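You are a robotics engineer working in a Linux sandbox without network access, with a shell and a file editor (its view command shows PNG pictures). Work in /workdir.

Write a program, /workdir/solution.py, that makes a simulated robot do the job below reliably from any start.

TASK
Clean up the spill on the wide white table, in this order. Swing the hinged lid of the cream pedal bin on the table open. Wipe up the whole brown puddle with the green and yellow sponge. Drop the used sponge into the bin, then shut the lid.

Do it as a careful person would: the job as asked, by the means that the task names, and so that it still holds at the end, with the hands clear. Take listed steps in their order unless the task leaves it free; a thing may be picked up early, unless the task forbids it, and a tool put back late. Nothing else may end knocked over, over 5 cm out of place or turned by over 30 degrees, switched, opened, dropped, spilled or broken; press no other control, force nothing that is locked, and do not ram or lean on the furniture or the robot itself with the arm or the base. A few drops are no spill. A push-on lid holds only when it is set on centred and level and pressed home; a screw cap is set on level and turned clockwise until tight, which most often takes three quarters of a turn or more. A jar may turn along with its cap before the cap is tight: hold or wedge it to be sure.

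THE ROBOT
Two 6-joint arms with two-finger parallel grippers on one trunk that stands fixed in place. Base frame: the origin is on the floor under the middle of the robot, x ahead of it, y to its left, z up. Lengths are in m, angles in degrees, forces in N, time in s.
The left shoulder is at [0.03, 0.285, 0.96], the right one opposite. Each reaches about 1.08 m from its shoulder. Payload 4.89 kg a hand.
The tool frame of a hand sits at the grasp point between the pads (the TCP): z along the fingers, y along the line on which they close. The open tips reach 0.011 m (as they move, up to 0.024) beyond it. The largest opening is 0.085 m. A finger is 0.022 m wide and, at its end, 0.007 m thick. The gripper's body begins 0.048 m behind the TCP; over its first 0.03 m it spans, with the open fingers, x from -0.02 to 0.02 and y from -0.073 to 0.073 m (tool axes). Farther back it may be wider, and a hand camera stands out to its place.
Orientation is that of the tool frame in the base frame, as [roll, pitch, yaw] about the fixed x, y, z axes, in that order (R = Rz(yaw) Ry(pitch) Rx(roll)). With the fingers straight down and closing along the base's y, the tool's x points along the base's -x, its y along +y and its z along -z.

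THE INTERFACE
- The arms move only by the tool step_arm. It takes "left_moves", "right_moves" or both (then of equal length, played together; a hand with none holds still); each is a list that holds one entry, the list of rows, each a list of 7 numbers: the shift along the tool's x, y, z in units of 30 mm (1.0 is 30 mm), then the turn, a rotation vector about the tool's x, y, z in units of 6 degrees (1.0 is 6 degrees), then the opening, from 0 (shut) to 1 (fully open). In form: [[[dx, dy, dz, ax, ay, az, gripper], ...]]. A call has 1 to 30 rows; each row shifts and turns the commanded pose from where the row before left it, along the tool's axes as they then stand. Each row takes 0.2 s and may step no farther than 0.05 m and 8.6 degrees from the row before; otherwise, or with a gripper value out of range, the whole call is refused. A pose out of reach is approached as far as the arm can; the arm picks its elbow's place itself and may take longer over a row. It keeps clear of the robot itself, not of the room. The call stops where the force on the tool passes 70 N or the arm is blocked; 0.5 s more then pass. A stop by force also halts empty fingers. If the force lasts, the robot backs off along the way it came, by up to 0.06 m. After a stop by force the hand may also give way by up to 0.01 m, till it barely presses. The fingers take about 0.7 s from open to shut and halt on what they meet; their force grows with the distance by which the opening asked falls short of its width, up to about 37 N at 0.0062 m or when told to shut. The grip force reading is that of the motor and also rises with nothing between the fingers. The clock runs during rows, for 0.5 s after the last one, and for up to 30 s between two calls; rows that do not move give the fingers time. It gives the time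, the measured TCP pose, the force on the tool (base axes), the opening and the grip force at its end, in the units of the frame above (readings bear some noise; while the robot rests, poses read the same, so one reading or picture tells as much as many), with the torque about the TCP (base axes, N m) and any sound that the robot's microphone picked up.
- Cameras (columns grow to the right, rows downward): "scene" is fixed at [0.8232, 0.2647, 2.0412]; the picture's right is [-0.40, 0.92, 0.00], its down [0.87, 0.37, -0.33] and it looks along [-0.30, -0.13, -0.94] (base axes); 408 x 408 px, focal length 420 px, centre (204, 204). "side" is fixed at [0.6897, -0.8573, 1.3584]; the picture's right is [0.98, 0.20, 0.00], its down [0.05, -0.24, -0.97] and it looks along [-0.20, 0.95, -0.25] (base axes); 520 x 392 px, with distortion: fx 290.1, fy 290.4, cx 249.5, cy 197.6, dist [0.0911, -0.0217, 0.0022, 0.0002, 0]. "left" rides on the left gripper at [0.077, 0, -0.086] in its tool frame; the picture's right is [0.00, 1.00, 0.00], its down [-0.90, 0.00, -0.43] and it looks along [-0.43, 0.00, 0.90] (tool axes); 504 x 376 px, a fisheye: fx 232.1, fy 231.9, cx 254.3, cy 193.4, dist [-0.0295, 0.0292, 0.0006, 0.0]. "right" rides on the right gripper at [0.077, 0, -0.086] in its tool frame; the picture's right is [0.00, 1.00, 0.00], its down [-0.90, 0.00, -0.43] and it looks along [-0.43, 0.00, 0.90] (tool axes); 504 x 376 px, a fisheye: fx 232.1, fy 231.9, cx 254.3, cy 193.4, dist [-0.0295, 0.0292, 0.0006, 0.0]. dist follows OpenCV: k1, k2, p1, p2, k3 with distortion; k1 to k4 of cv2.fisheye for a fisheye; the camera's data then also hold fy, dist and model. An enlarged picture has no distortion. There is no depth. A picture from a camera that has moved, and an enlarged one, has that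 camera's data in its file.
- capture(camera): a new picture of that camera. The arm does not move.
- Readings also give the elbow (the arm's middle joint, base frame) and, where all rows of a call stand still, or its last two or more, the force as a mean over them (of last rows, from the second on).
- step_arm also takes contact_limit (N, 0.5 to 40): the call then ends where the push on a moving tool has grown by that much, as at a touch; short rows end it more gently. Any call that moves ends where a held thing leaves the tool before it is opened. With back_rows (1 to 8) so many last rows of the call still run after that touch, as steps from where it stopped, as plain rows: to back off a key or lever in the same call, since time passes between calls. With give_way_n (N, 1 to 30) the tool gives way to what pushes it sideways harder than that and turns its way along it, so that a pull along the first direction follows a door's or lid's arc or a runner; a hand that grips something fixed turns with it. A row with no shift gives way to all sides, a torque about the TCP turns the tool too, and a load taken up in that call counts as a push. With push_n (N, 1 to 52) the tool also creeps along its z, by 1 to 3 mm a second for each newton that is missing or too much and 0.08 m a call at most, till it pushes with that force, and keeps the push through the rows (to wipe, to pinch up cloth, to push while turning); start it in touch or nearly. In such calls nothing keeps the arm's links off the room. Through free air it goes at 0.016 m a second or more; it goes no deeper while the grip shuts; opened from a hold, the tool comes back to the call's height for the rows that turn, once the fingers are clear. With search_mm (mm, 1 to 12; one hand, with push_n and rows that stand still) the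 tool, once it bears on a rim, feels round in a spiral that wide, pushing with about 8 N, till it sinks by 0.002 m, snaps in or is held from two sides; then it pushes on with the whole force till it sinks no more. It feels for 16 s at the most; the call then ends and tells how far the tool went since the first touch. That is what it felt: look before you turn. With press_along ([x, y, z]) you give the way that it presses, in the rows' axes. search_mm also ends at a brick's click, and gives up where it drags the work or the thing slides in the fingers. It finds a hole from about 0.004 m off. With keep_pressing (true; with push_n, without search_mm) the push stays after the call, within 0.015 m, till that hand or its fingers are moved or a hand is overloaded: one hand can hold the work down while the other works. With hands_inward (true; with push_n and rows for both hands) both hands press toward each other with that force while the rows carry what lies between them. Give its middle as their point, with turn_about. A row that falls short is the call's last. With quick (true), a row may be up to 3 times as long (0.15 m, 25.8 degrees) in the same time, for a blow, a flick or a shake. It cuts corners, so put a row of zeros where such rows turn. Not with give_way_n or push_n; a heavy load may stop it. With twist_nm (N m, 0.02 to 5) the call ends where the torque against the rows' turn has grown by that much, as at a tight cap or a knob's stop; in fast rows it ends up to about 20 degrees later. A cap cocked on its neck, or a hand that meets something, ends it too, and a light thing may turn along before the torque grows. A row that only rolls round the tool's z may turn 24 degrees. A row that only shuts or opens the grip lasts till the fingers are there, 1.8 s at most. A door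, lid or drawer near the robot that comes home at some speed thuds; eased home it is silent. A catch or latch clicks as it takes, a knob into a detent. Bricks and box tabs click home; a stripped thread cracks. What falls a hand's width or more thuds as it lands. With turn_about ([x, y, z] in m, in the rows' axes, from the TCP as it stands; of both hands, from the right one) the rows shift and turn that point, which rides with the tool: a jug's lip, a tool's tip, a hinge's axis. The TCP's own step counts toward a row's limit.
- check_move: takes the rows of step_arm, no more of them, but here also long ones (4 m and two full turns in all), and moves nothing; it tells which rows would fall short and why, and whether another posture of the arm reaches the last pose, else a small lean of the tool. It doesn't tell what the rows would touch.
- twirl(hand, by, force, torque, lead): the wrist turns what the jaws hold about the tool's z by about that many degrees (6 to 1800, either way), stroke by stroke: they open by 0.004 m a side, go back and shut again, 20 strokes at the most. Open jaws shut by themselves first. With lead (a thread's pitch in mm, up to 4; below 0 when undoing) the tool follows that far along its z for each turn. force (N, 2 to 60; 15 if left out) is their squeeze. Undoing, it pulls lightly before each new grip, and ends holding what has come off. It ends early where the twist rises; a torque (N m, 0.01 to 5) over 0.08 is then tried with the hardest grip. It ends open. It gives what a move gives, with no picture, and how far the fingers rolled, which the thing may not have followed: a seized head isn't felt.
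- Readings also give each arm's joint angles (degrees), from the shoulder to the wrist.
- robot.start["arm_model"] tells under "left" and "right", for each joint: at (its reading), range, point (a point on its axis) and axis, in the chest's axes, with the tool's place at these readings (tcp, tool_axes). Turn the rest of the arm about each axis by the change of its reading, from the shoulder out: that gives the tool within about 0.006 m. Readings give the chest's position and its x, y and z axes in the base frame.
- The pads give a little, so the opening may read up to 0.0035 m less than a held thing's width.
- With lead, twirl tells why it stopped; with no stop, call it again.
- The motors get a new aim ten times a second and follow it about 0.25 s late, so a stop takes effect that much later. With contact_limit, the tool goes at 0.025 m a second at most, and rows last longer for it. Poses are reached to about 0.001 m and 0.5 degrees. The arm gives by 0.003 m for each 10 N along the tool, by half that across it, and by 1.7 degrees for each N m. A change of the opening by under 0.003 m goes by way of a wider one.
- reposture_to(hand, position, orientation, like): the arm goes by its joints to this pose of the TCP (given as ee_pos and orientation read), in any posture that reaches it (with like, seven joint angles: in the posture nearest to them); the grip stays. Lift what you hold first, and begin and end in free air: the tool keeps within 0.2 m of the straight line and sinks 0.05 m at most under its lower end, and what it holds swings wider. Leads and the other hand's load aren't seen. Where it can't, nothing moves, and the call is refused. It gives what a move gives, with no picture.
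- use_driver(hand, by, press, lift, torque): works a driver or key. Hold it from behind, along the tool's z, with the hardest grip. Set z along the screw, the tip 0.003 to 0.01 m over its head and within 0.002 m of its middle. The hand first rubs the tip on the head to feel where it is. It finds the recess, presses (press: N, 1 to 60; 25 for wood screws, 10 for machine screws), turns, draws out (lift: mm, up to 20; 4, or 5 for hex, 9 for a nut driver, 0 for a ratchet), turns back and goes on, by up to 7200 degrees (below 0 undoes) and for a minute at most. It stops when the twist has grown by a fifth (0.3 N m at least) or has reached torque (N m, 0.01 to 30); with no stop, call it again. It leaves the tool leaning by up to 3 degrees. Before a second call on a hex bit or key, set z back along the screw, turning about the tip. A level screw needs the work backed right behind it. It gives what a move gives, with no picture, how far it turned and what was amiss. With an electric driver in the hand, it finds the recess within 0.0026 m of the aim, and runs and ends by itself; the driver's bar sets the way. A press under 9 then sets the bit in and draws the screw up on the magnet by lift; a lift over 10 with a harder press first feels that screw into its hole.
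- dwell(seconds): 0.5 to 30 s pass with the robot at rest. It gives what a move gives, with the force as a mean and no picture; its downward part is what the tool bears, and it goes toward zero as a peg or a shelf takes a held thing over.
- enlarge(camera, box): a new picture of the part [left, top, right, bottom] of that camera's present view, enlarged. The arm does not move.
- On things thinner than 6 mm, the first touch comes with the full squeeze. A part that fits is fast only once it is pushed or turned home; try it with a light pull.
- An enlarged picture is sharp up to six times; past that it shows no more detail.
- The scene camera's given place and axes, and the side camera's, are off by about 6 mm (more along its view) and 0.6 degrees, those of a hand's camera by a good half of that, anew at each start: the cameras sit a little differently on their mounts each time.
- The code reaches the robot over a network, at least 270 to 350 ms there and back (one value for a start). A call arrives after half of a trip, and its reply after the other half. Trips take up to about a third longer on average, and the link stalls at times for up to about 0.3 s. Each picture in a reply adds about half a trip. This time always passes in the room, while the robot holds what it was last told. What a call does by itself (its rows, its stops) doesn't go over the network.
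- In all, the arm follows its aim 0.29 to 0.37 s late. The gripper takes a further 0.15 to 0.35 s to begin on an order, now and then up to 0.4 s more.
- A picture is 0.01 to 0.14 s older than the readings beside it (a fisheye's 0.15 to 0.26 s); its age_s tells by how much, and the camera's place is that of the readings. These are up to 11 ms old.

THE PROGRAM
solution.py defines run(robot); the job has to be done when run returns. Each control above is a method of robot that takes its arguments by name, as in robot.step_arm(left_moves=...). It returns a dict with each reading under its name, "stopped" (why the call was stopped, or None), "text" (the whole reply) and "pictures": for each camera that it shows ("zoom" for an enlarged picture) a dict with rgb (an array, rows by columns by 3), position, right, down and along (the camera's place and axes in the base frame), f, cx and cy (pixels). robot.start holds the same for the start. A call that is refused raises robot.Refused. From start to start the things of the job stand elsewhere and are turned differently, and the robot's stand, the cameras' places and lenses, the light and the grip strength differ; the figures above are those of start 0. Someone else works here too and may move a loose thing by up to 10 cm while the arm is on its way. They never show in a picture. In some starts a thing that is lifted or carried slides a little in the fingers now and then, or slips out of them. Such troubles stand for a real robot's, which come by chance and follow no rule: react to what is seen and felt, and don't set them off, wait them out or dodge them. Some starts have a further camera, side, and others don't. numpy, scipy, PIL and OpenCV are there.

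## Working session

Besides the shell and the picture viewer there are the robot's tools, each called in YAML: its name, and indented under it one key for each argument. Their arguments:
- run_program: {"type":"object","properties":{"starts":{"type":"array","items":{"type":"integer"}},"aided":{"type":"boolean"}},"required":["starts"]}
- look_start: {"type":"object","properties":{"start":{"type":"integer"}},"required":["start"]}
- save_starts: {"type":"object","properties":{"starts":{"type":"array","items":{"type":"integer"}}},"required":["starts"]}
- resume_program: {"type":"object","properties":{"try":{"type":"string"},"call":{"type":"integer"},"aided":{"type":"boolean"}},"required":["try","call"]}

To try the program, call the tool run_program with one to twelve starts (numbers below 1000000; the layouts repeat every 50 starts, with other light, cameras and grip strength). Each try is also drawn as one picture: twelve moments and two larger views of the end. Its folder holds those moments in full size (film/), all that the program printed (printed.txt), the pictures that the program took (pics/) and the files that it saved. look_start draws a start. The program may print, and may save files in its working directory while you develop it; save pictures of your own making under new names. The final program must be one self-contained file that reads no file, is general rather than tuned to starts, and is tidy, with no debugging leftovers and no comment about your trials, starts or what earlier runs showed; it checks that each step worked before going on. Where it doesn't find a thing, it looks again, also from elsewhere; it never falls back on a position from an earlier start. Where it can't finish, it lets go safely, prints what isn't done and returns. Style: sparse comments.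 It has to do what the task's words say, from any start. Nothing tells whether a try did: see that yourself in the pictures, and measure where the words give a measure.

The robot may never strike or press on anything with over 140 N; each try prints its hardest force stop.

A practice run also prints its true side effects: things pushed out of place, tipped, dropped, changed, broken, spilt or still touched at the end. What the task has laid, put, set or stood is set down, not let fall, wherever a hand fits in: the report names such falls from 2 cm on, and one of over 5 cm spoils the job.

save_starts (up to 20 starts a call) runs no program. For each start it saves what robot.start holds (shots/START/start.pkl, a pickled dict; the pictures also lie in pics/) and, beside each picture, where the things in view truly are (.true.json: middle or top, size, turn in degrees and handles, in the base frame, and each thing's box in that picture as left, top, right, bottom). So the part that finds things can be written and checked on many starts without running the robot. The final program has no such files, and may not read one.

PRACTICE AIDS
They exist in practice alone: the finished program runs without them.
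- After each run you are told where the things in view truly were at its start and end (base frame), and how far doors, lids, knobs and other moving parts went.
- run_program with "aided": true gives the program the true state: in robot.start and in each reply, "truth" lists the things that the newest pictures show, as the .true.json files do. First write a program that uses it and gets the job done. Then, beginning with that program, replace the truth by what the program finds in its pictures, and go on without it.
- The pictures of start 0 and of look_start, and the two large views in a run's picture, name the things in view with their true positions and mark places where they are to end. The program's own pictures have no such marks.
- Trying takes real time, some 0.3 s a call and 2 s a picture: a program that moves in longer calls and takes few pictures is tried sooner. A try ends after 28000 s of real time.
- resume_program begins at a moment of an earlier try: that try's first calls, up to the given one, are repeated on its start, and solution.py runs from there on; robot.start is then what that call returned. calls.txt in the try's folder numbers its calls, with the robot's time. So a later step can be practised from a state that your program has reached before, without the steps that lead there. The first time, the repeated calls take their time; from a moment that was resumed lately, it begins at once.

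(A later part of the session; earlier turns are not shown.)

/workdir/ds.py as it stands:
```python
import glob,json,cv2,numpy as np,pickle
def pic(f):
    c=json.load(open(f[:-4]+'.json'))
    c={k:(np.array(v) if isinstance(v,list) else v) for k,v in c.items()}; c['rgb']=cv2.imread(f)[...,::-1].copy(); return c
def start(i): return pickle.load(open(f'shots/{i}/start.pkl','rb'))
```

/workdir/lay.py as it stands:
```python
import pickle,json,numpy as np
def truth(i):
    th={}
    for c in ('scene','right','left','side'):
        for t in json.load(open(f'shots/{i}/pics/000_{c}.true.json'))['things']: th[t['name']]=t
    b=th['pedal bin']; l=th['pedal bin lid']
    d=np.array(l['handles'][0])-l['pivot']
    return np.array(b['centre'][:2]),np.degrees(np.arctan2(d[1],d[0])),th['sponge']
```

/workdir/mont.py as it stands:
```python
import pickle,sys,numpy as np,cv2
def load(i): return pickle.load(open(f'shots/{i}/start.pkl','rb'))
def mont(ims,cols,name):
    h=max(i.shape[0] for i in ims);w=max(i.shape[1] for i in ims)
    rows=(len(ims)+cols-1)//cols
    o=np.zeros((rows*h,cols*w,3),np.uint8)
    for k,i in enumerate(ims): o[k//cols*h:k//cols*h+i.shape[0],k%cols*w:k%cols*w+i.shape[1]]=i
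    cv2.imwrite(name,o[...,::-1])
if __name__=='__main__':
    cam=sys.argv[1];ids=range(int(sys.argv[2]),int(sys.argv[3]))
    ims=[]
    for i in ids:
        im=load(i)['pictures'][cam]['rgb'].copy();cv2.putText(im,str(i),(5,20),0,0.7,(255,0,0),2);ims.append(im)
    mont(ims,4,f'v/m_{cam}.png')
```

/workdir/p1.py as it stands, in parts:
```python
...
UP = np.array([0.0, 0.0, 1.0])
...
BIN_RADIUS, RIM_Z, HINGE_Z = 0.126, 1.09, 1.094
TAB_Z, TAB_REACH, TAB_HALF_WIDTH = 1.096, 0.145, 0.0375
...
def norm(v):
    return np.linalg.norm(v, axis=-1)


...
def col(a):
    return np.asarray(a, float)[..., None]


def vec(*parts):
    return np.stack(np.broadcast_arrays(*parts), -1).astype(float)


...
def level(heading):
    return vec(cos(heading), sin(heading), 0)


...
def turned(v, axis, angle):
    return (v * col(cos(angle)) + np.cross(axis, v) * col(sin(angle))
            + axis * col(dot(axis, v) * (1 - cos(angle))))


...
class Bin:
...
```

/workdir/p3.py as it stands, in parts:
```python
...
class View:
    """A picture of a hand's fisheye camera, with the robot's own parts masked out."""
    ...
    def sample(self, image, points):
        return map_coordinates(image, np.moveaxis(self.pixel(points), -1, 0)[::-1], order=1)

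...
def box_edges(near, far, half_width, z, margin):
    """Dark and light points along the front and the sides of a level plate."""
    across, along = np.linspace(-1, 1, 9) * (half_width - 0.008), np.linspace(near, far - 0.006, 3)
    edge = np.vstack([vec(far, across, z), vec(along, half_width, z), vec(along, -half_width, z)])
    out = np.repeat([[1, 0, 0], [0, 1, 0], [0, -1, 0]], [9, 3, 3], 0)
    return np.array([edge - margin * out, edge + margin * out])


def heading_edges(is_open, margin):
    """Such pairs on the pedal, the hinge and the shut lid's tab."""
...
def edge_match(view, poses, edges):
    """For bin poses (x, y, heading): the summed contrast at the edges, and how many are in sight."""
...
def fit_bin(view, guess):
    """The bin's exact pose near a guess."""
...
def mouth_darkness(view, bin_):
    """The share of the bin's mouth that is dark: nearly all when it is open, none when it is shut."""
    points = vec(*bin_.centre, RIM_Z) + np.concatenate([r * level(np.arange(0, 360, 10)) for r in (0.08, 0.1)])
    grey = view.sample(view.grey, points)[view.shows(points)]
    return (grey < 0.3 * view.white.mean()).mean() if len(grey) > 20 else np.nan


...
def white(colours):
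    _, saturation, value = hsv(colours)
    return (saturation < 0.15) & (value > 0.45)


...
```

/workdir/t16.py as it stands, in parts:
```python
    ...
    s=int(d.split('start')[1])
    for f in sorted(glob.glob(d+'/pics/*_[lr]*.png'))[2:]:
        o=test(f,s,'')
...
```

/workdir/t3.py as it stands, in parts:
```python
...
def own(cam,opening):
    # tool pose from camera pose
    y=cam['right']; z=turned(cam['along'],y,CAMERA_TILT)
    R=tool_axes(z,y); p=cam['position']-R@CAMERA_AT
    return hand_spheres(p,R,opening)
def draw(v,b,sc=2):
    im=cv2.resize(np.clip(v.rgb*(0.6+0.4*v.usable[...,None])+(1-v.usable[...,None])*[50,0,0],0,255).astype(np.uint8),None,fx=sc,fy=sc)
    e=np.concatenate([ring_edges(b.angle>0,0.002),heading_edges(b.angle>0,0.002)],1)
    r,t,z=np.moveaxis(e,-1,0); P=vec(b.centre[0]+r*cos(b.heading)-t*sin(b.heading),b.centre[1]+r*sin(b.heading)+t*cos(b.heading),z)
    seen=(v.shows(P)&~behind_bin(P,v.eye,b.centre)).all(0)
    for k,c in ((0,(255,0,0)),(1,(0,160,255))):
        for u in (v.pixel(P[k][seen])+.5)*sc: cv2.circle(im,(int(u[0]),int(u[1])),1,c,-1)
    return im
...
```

run_program:
  starts: [5,14,20,23,25,26,28,29,31,35,36,39]
  aided: true

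```text
start 5: the program ran to its end; ended at 244 s after 69 calls; force stops 0; side effects: none; picture: runs/017_start5/film.png
truly, at the start (base frame, m): pedal bin lid middle [0.616, 0.347, 1.108], turned to -0.0 degrees (shut 0.0, open 94.0); sponge middle [0.523, -0.332, 0.761]; pedal bin middle [0.616, 0.348, 0.917], turned 16.0 degrees
truly, at the end (base frame, m): pedal bin lid middle [0.616, 0.347, 1.108], turned to -0.0 degrees (shut 0.0, open 94.0); sponge middle [0.624, 0.392, 0.785]; pedal bin middle [0.616, 0.348, 0.917], turned 16.0 degrees
truly, parts that move: pedal bin lid turns from 0 (shut) to 94 (open) degrees: -0 at the start, -0 to 90.7 on the way, -0 at the end; pedal turns from 0 (shut) to 6 (open) degrees: -0 at the start, -0 to -0 on the way, -0 at the end; jet lighter trigger slides from 0 (shut) to 2 (open) mm: -0 at the start, -0 to -0 on the way, -0 at the end; ultraviolet torch button slides from 0 (shut) to 2 (open) mm: -0 at the start, -0 to -0 on the way, -0 at the end
39 mean [-1.6  3.6] 0.7 0.0 
154 wet 0
164     #51 heard: thud
164     #51 TRUE sponge [0.615 0.347 1.091] [0.624 0.392 0.785]
All done.

start 14: the program ran to its end; ended at 226 s after 68 calls; force stops 0; side effects: none; picture: runs/017_start14/film.png
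truly, at the start (base frame, m): pedal bin lid middle [0.626, 0.196, 1.108], turned to -0.0 degrees (shut 0.0, open 94.0); sponge middle [0.648, -0.281, 0.761]; pedal bin middle [0.627, 0.197, 0.917], turned -41.0 degrees
truly, at the end (base frame, m): pedal bin lid middle [0.626, 0.196, 1.108], turned to -0.0 degrees (shut 0.0, open 94.0); sponge middle [0.671, 0.193, 0.785]; pedal bin middle [0.627, 0.197, 0.917], turned -41.0 degrees
truly, parts that move: pedal bin lid turns from 0 (shut) to 94 (open) degrees: -0 at the start, -0 to 89.8 on the way, -0 at the end; pedal turns from 0 (shut) to 6 (open) degrees: -0 at the start, -0 to -0 on the way, -0 at the end; jet lighter trigger slides from 0 (shut) to 2 (open) mm: -0 at the start, -0 to -0 on the way, -0 at the end
38 mean [0.7 1.3] 0.3 0.0 
142 wet 0
153     #50 heard: thud
153     #50 TRUE sponge [0.628 0.196 1.086] [0.671 0.193 0.785]
All done.

start 20: the program ran to its end; ended at 229 s after 68 calls; force stops 0; side effects: none; picture: runs/017_start20/film.png
truly, at the start (base frame, m): pedal bin lid middle [0.652, 0.189, 1.108], turned to -0.0 degrees (shut 0.0, open 94.0); sponge middle [0.563, -0.185, 0.761]; pedal bin middle [0.652, 0.188, 0.917], turned -176.0 degrees
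truly, at the end (base frame, m): pedal bin lid middle [0.652, 0.189, 1.108], turned to -0.0 degrees (shut 0.0, open 94.0); sponge middle [0.681, 0.216, 0.785]; pedal bin middle [0.652, 0.188, 0.917], turned -176.0 degrees
truly, parts that move: pedal bin lid turns from 0 (shut) to 94 (open) degrees: -0 at the start, -0 to 89.8 on the way, -0 at the end; pedal turns from 0 (shut) to 6 (open) degrees: -0 at the start, -0 to -0 on the way, -0 at the end; ultraviolet torch button slides from 0 (shut) to 2 (open) mm: -0 at the start, -0 to -0 on the way, -0 at the end
39 mean [-1.3 -2.2] -0.1 0.0 
151 wet 0
166     #52 heard: thud
166     #52 TRUE sponge [0.653 0.186 1.191] [0.681 0.216 0.785]
All done.

start 23: the program ran to its end; ended at 235 s after 69 calls; force stops 0; side effects: none; picture: runs/017_start23/film.png
truly, at the start (base frame, m): pedal bin lid middle [0.617, 0.4, 1.108], turned to -0.0 degrees (shut 0.0, open 94.0); sponge middle [0.547, -0.365, 0.761]; pedal bin middle [0.617, 0.401, 0.917], turned -15.0 degrees
truly, at the end (base frame, m): pedal bin lid middle [0.617, 0.4, 1.108], turned to -0.0 degrees (shut 0.0, open 94.0); sponge middle [0.665, 0.351, 0.785]; pedal bin middle [0.617, 0.401, 0.917], turned -15.0 degrees
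truly, parts that move: pedal bin lid turns from 0 (shut) to 94 (open) degrees: -0 at the start, -0 to 90 on the way, -0 at the end; pedal turns from 0 (shut) to 6 (open) degrees: -0 at the start, -0 to -0 on the way, -0 at the end; jet lighter trigger slides from 0 (shut) to 2 (open) mm: -0 at the start, -0 to -0 on the way, -0 at the end; ultraviolet torch button slides from 0 (shut) to 2 (open) mm: -0 at the start, -0 to -0 on the way, -0 at the end
38 mean [-0.   1.8] 0.3 0.0 
148 wet 0
158     #51 TRUE sponge [0.614 0.403 1.108] [0.56  0.415 1.07 ]
168     #52 heard: thud
168     #52 TRUE sponge [0.56  0.415 1.07 ] [0.665 0.351 0.785]
All done.

start 25: the program ran to its end; ended at 216 s after 65 calls; force stops 0; side effects: none; picture: runs/017_start25/film.png
truly, at the start (base frame, m): pedal bin lid middle [0.6, 0.242, 1.108], turned to -0.0 degrees (shut 0.0, open 94.0); sponge middle [0.847, -0.3, 0.761]; pedal bin middle [0.599, 0.242, 0.917], turned 106.0 degrees
truly, at the end (base frame, m): pedal bin lid middle [0.6, 0.242, 1.108], turned to -0.0 degrees (shut 0.0, open 94.0); sponge middle [0.576, 0.267, 0.785]; pedal bin middle [0.599, 0.242, 0.917], turned 106.0 degrees
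truly, parts that move: pedal bin lid turns from 0 (shut) to 94 (open) degrees: -0 at the start, -0 to 89.9 on the way, -0 at the end; pedal turns from 0 (shut) to 6 (open) degrees: -0 at the start, -0 to -0 on the way, -0 at the end; jet lighter trigger slides from 0 (shut) to 2 (open) mm: -0 at the start, -0 to -0 on the way, -0 at the end; ultraviolet torch button slides from 0 (shut) to 2 (open) mm: -0 at the start, -0 to -0 on the way, -0 at the end
38 mean [-0.3 -2. ] 0.2 0.0 
138 wet 0
148     #49 heard: thud
148     #49 TRUE sponge [0.597 0.24  1.095] [0.576 0.267 0.785]
All done.

start 26: the program ran to its end; ended at 219 s after 68 calls; force stops 0; side effects: none; picture: runs/017_start26/film.png
truly, at the start (base frame, m): pedal bin lid middle [0.622, 0.237, 1.108], turned to -0.0 degrees (shut 0.0, open 94.0); sponge middle [0.752, -0.546, 0.761]; pedal bin middle [0.621, 0.236, 0.917], turned 130.0 degrees
truly, at the end (base frame, m): pedal bin lid middle [0.622, 0.237, 1.108], turned to -0.0 degrees (shut 0.0, open 94.0); sponge middle [0.617, 0.279, 0.785]; pedal bin middle [0.621, 0.236, 0.917], turned 130.0 degrees
truly, parts that move: pedal bin lid turns from 0 (shut) to 94 (open) degrees: -0 at the start, -0 to 90.2 on the way, -0 at the end; pedal turns from 0 (shut) to 6 (open) degrees: -0 at the start, -0 to -0 on the way, -0 at the end; ultraviolet torch button slides from 0 (shut) to 2 (open) mm: -0 at the start, -0 to -0 on the way, -0 at the end; jet lighter trigger slides from 0 (shut) to 2 (open) mm: -0 at the start, -0 to -0 on the way, -0 at the end
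37 mean [-1.9 -1.3] -0.4 0.0 
146 wet 0
156     #52 heard: thud
156     #52 TRUE sponge [0.621 0.237 1.167] [0.617 0.279 0.785]
All done.

start 28: the program ran to its end; ended at 233 s after 68 calls; force stops 0; side effects: none; picture: runs/017_start28/film.png
truly, at the start (base frame, m): pedal bin lid middle [0.626, 0.367, 1.108], turned to -0.0 degrees (shut 0.0, open 94.0); sponge middle [0.796, -0.352, 0.761]; pedal bin middle [0.627, 0.368, 0.917], turned -33.0 degrees
truly, at the end (base frame, m): pedal bin lid middle [0.626, 0.367, 1.108], turned to -0.0 degrees (shut 0.0, open 94.0); sponge middle [0.668, 0.415, 0.785]; pedal bin middle [0.627, 0.368, 0.917], turned -33.0 degrees
truly, parts that move: pedal bin lid turns from 0 (shut) to 94 (open) degrees: -0 at the start, -0 to 90.3 on the way, -0 at the end; pedal turns from 0 (shut) to 6 (open) degrees: -0 at the start, -0 to -0 on the way, -0 at the end; jet lighter trigger slides from 0 (shut) to 2 (open) mm: -0 at the start, -0 to -0 on the way, -0 at the end; ultraviolet torch button slides from 0 (shut) to 2 (open) mm: -0 at the start, -0 to -0 on the way, -0 at the end
39 mean [2.3 1.7] -0.4 0.0 
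142 wet 0
158     #50 heard: thud
158     #50 TRUE sponge [0.628 0.37  1.097] [0.668 0.415 0.785]
All done.

start 29: the program ran to its end; ended at 236 s after 71 calls; force stops 0; side effects: none; picture: runs/017_start29/film.png
truly, at the start (base frame, m): pedal bin lid middle [0.649, 0.188, 1.108], turned to -0.0 degrees (shut 0.0, open 94.0); sponge middle [0.853, -0.172, 0.761]; pedal bin middle [0.65, 0.188, 0.917], turned -106.0 degrees
truly, at the end (base frame, m): pedal bin lid middle [0.649, 0.188, 1.108], turned to -0.0 degrees (shut 0.0, open 94.0); sponge middle [0.682, 0.212, 0.785]; pedal bin middle [0.65, 0.188, 0.917], turned -106.0 degrees
truly, parts that move: pedal bin lid turns from 0 (shut) to 94 (open) degrees: -0 at the start, -0 to 90.2 on the way, -0 at the end; pedal turns from 0 (shut) to 6 (open) degrees: -0 at the start, -0 to -0 on the way, -0 at the end; jet lighter trigger slides from 0 (shut) to 2 (open) mm: -0 at the start, -0 to -0 on the way, -0 at the end
39 mean [ 2.4 -2.3] -0.1 0.0 
149 wet 0
161     #53 heard: thud
161     #53 TRUE sponge [0.653 0.186 1.086] [0.682 0.212 0.785]
All done.

start 31: the program ran to its end; ended at 230 s after 67 calls; force stops 0; side effects: none; picture: runs/017_start31/film.png
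truly, at the start (base frame, m): pedal bin lid middle [0.69, 0.304, 1.108], turned to -0.0 degrees (shut 0.0, open 94.0); sponge middle [0.605, -0.295, 0.761]; pedal bin middle [0.69, 0.305, 0.917], turned -5.0 degrees
truly, at the end (base frame, m): pedal bin lid middle [0.69, 0.304, 1.108], turned to -0.0 degrees (shut 0.0, open 94.0); sponge middle [0.701, 0.35, 0.785]; pedal bin middle [0.69, 0.305, 0.917], turned -5.0 degrees
truly, parts that move: pedal bin lid turns from 0 (shut) to 94 (open) degrees: -0 at the start, -0 to 89.9 on the way, -0 at the end; pedal turns from 0 (shut) to 6 (open) degrees: -0 at the start, -0 to -0 on the way, -0 at the end; ultraviolet torch button slides from 0 (shut) to 2 (open) mm: -0 at the start, -0 to -0 on the way, -0 at the end
38 mean [-0.6  3.2] 0.6 0.0 
140 wet 0
151     #49 heard: thud
151     #49 TRUE sponge [0.687 0.309 1.089] [0.701 0.35  0.785]
All done.

start 35: the program ran to its end; ended at 427 s after 124 calls; force stops 0; side effects: none; picture: runs/017_start35/film.png
truly, at the start (base frame, m): pedal bin lid middle [0.597, 0.229, 1.108], turned to -0.0 degrees (shut 0.0, open 94.0); sponge middle [0.513, -0.465, 0.761]; pedal bin middle [0.597, 0.23, 0.917], turned -17.0 degrees
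truly, at the end (base frame, m): pedal bin lid middle [0.597, 0.229, 1.108], turned to -0.0 degrees (shut 0.0, open 94.0); sponge middle [0.623, 0.239, 0.785]; pedal bin middle [0.597, 0.23, 0.917], turned -17.0 degrees
truly, parts that move: pedal bin lid turns from 0 (shut) to 94 (open) degrees: -0 at the start, -0 to 89.6 on the way, -0 at the end; ultraviolet torch button slides from 0 (shut) to 2 (open) mm: -0 at the start, -0 to -0 on the way, -0 at the end; pedal turns from 0 (shut) to 6 (open) degrees: -0 at the start, -0 to -0 on the way, -0 at the end; jet lighter trigger slides from 0 (shut) to 2 (open) mm: -0 at the start, -0 to -0 on the way, -0 at the end
38 mean [-1.5 -2.8] 179.1 0.0 
While opening the lid: the lid did not follow the hand.
103 mean [-1.4 -2.7] 179.8 0.0 
While opening the lid: the lid did not follow the hand.
167 mean [-1.7 -3. ] -177.9 0.0 
While opening the lid: the lid did not follow the hand.
231 mean [0.7 2. ] -0.2 0.0 
340 wet 0
350     #107 heard: thud, thud
350     #107 TRUE sponge [0.597 0.23  1.084] [0.623 0.239 0.785]
402     #117 heard: thud
All done.

start 36: the program ran to its end; ended at 231 s after 67 calls; force stops 0; side effects: none; picture: runs/017_start36/film.png
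truly, at the start (base frame, m): pedal bin lid middle [0.606, 0.166, 1.108], turned to -0.0 degrees (shut 0.0, open 94.0); sponge middle [0.733, -0.409, 0.761]; pedal bin middle [0.606, 0.167, 0.917], turned -14.0 degrees
truly, at the end (base frame, m): pedal bin lid middle [0.606, 0.166, 1.108], turned to -0.0 degrees (shut 0.0, open 94.0); sponge middle [0.599, 0.183, 0.785]; pedal bin middle [0.606, 0.167, 0.917], turned -14.0 degrees
truly, parts that move: pedal bin lid turns from 0 (shut) to 94 (open) degrees: -0 at the start, -0 to 89.7 on the way, -0 at the end; pedal turns from 0 (shut) to 6 (open) degrees: -0 at the start, -0 to -0 on the way, -0 at the end; jet lighter trigger slides from 0 (shut) to 2 (open) mm: -0 at the start, -0 to -0 on the way, -0 at the end
39 mean [0.2 1.9] 0.6 0.0 
150 wet 0
160     #50 heard: thud
160     #50 TRUE sponge [0.607 0.17  1.088] [0.599 0.183 0.785]
All done.

start 39: the program ran to its end; ended at 208 s after 64 calls; force stops 0; side effects: none; picture: runs/017_start39/film.png
truly, at the start (base frame, m): pedal bin lid middle [0.62, 0.21, 1.108], turned to -0.0 degrees (shut 0.0, open 94.0); sponge middle [0.824, -0.382, 0.761]; pedal bin middle [0.619, 0.209, 0.917], turned 124.0 degrees
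truly, at the end (base frame, m): pedal bin lid middle [0.62, 0.21, 1.108], turned to -0.0 degrees (shut 0.0, open 94.0); sponge middle [0.588, 0.279, 0.816]; pedal bin middle [0.619, 0.209, 0.917], turned 124.0 degrees
truly, parts that move: pedal bin lid turns from 0 (shut) to 94 (open) degrees: -0 at the start, -0 to 90.3 on the way, -0 at the end; pedal turns from 0 (shut) to 6 (open) degrees: -0 at the start, -0 to -0 on the way, -0 at the end; ultraviolet torch button slides from 0 (shut) to 2 (open) mm: -0 at the start, -0 to -0 on the way, -0 at the end; jet lighter trigger slides from 0 (shut) to 2 (open) mm: -0 at the start, -0 to -0 on the way, -0 at the end
37 mean [-2.9 -1.1] 0.2 0.0 
136 wet 0
148     #48 heard: thud
148     #48 TRUE sponge [0.616 0.207 1.143] [0.588 0.279 0.816]
All done.
```

```bash
cd /workdir && cat > t18.py <<'E'
from t3 import *
d='runs/017_start35'; c,th,_=truth(35); print(c,th)
fs=sorted(glob.glob(d+'/pics/*_[lr]*.png'))[4:9]
ims=[]
for f in fs:
    cam=pic(f); v=View(cam,own(cam,0.085))
    b=[fit_bin(v,Bin(c,th+k)) for k in (0,180)]
    print(f,[(edge_match(v,[*x.centre,x.heading],heading_edges(False,0.004)),round(x.heading-th)) for x in b])
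    ims.append(draw(v,Bin(c,th),1.2))
mont(ims,3,'v/m.png')
E
python3 t18.py; sed -n 112,120p runs/017_start35/calls.txt; python3 mock.py "[23,35]" v | grep -E "drop|lid|sim"
```

```text
[0.597 0.23 ] -106.84572691579116
runs/017_start35/pics/007_left.png [((np.float32(8.09513), np.int64(41)), 0), ((np.float32(18.577717), np.int64(39)), 179)]
runs/017_start35/pics/008_right.png [((np.float32(8.097185), np.int64(39)), 5), ((np.float32(0.7333788), np.int64(22)), 177)]
runs/017_start35/pics/011_left.png [((np.float32(12.472364), np.int64(19)), -1), ((np.float32(10.284621), np.int64(24)), 180)]
runs/017_start35/pics/014_left.png [((np.float32(7.3271713), np.int64(34)), -1), ((np.float32(19.56985), np.int64(39)), 182)]
runs/017_start35/pics/017_left.png [((np.float32(4.5033216), np.int64(26)), -2), ((np.float32(19.762285), np.int64(39)), 181)]
112 382.0 s step_arm
113 382.4 s capture
114 386.2 s step_arm
115 388.5 s step_arm
116 395.6 s step_arm
117 401.9 s step_arm
118 403.2 s step_arm
119 405.3 s step_arm
120 407.5 s step_arm
23 [0.617 0.401] -105 lrrl [0.79] sim 176 cpu 35 slow 0.7 nopath 0 gap (0.03, 29) (0.41, 1, 'r', (25, 15, 22, 36, 89, 23)) minx 0.55 ['All done.']
    lid left [56.715 52.857  9.477  1.997 -1.069 -0.506] 23
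    drop right [  0.    206.573   0.016  82.286  48.813  76.844] 0.7895873521991666 108
    lid left [57.472 55.76   8.867  0.098 -0.169 -0.457] 128
35 [0.597 0.23 ] -107 lrrl [0.96] sim 171 cpu 34 slow 0.9 nopath 0 gap (0.03, 131) (0.73, 1, 'r', (22, 9, 30, 38, 89, 19)) minx 0.51 ['All done.']
    lid left [78.678 61.787  6.178  0.862  3.362 -0.733] 23
    drop right [  0.    270.     -0.    270.     11.563  51.043] 0.9613638823205584 103
    lid left [81.541 58.332  1.754  4.646  0.01  -0.709] 122
```

View /workdir/v/m.png

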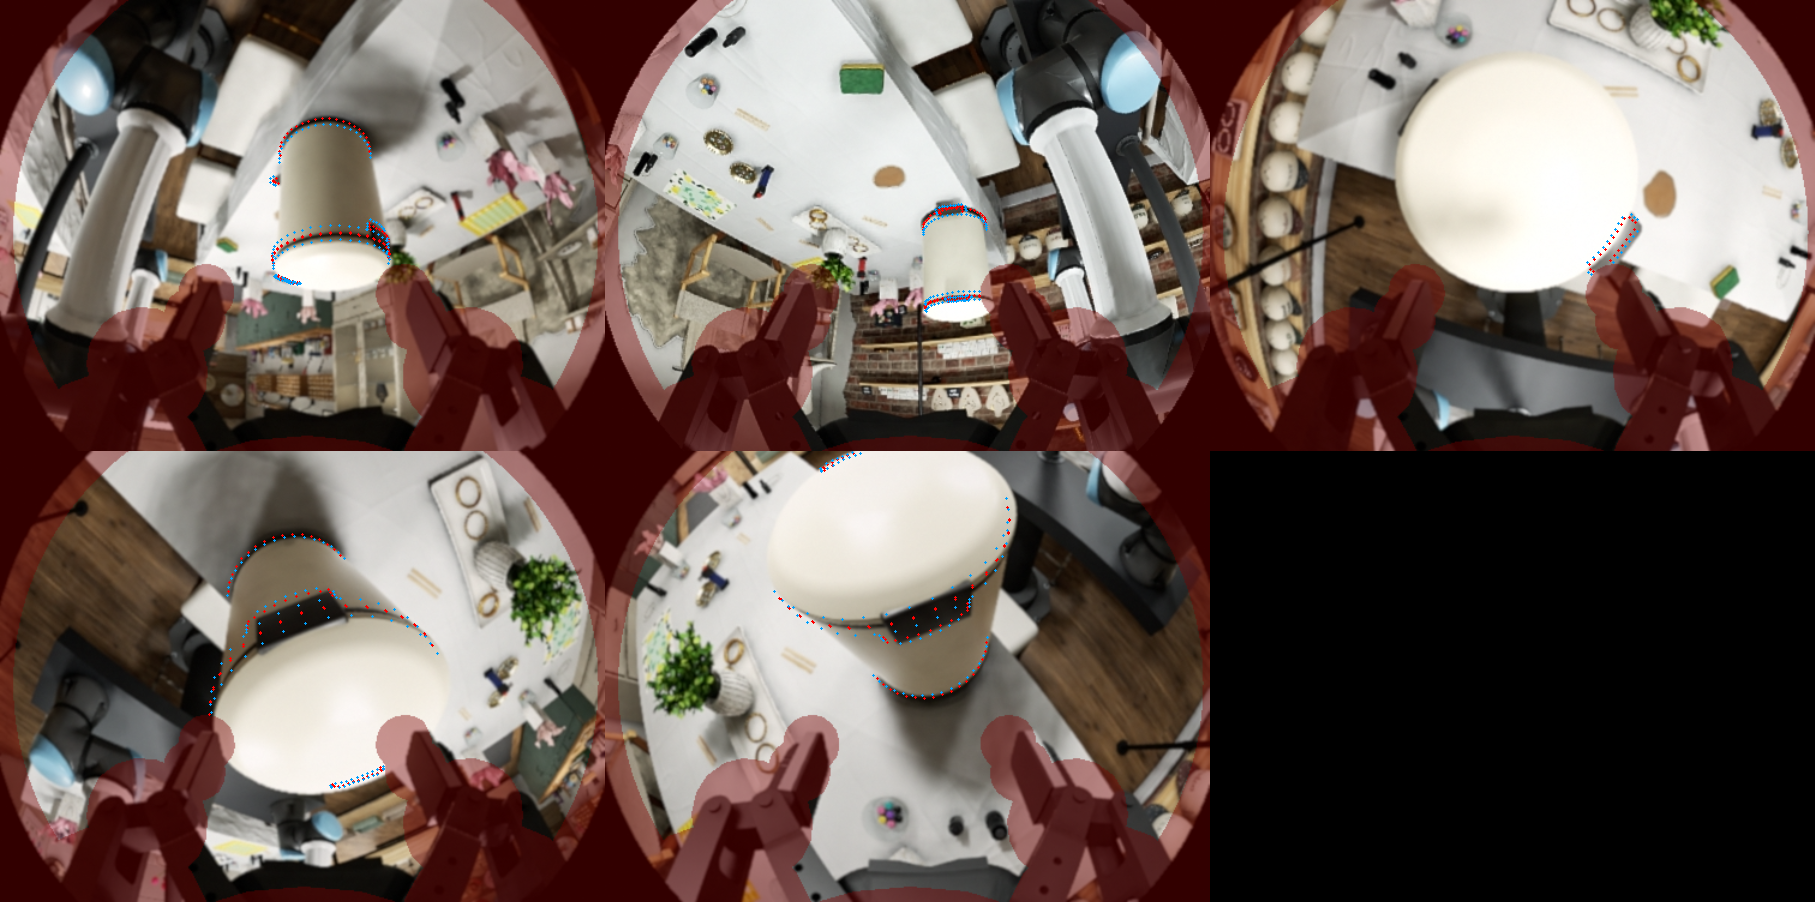

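```bash
cd /workdir && cat > t19.py <<'E'
from t3 import *
import sys
def pedal(v,b,m):
    t,n=edge_match(v,[*b.centre,b.heading],box_edges(0.14,0.176,0.046,0.787,m)); return round(float(t/max(n,8)),2)
def dark(v,b):
    P=lambda r,t: vec(*b.centre,0)+col(r)*level(b.heading)+col(t)*level(b.heading+90)+0.787*UP
    i=v.sample(v.grey,P(np.repeat([.15,.165],5),np.tile(np.linspace(-.035,.035,5),2))); return round(float(np.median(i)/v.white.mean()),2)
T=[];F=[]
for d in sorted(glob.glob('runs/01[23467]*'))[int(sys.argv[1])::2]:
    s=int(d.split('start')[1]); c,th,_=truth(s%50)
    for f in sorted(glob.glob(d+'/pics/*_[lr]*.png'))[6:(60 if s==35 else 9)]:
        cam=pic(f); v=View(cam,own(cam,0.085))
        for k in (0,180):
            w=vec(*c,TAB_Z)+BIN_RADIUS*level(th+k)-v.eye
            if norm(w)<0.4 and norm(w/norm(w)-turned(v.axes[2],v.axes[0],14))<0.1 and mouth_darkness(v,Bin(c,th))<0.2:
                b=fit_bin(v,Bin(c,th+k)); o=[pedal(v,b,m) for m in (0.004,0.006,0.01)]+[dark(v,b)]
                if k: print('back',s,o)
                else:
                    T.append(o+[s])
                    F.append([max(pedal(v,replace(b,heading=b.heading+a),m) for a in (-70,-60,-50,-40,40,50,60,70)) for m in (0.004,0.006,0.01)])
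T=np.array(T);F=np.array(F); print(len(T),'true min',T.min(0),'max',T.max(0)); print(T[np.argsort(T[:,1])[:4]]); print('false max',F.max(0),np.percentile(F,90,axis=0))
E
(OMP_NUM_THREADS=1 python3 t19.py 0 > v/a.txt & OMP_NUM_THREADS=1 python3 t19.py 1 > v/b.txt; wait); cat v/a.txt v/b.txt
```

```text
42 true min [-0.74 -0.1  -0.04  0.03  1.  ] max [    0.88     0.89     0.9      0.83 70019.  ]
[[   -0.74    -0.1     -0.04     0.83    25.  ]
 [    0.4      0.5      0.59     0.27    25.  ]
 [    0.55     0.55     0.55     0.12 70019.  ]
 [    0.56     0.62     0.62     0.59    36.  ]]
false max [0.23 0.37 0.5 ] [0.118 0.159 0.24 ]
back 35 [0.06, 0.09, 0.17, 0.25]
back 35 [0.07, 0.11, 0.17, 0.25]
back 35 [0.09, 0.12, 0.19, 0.25]
back 35 [0.07, 0.11, 0.18, 0.26]
back 35 [0.07, 0.1, 0.16, 0.26]
back 35 [0.06, 0.09, 0.15, 0.26]
38 true min [-0.07 -0.09 -0.05  0.02  6.  ] max [    0.88     0.89     0.9      0.53 80022.  ]
[[-0.07 -0.09 -0.05  0.23 39.  ]
 [ 0.41  0.47  0.49  0.49 29.  ]
 [ 0.59  0.53  0.5   0.46 29.  ]
 [ 0.52  0.54  0.53  0.32 16.  ]]
false max [0.38 0.37 0.48] [0.12  0.17  0.253]
```

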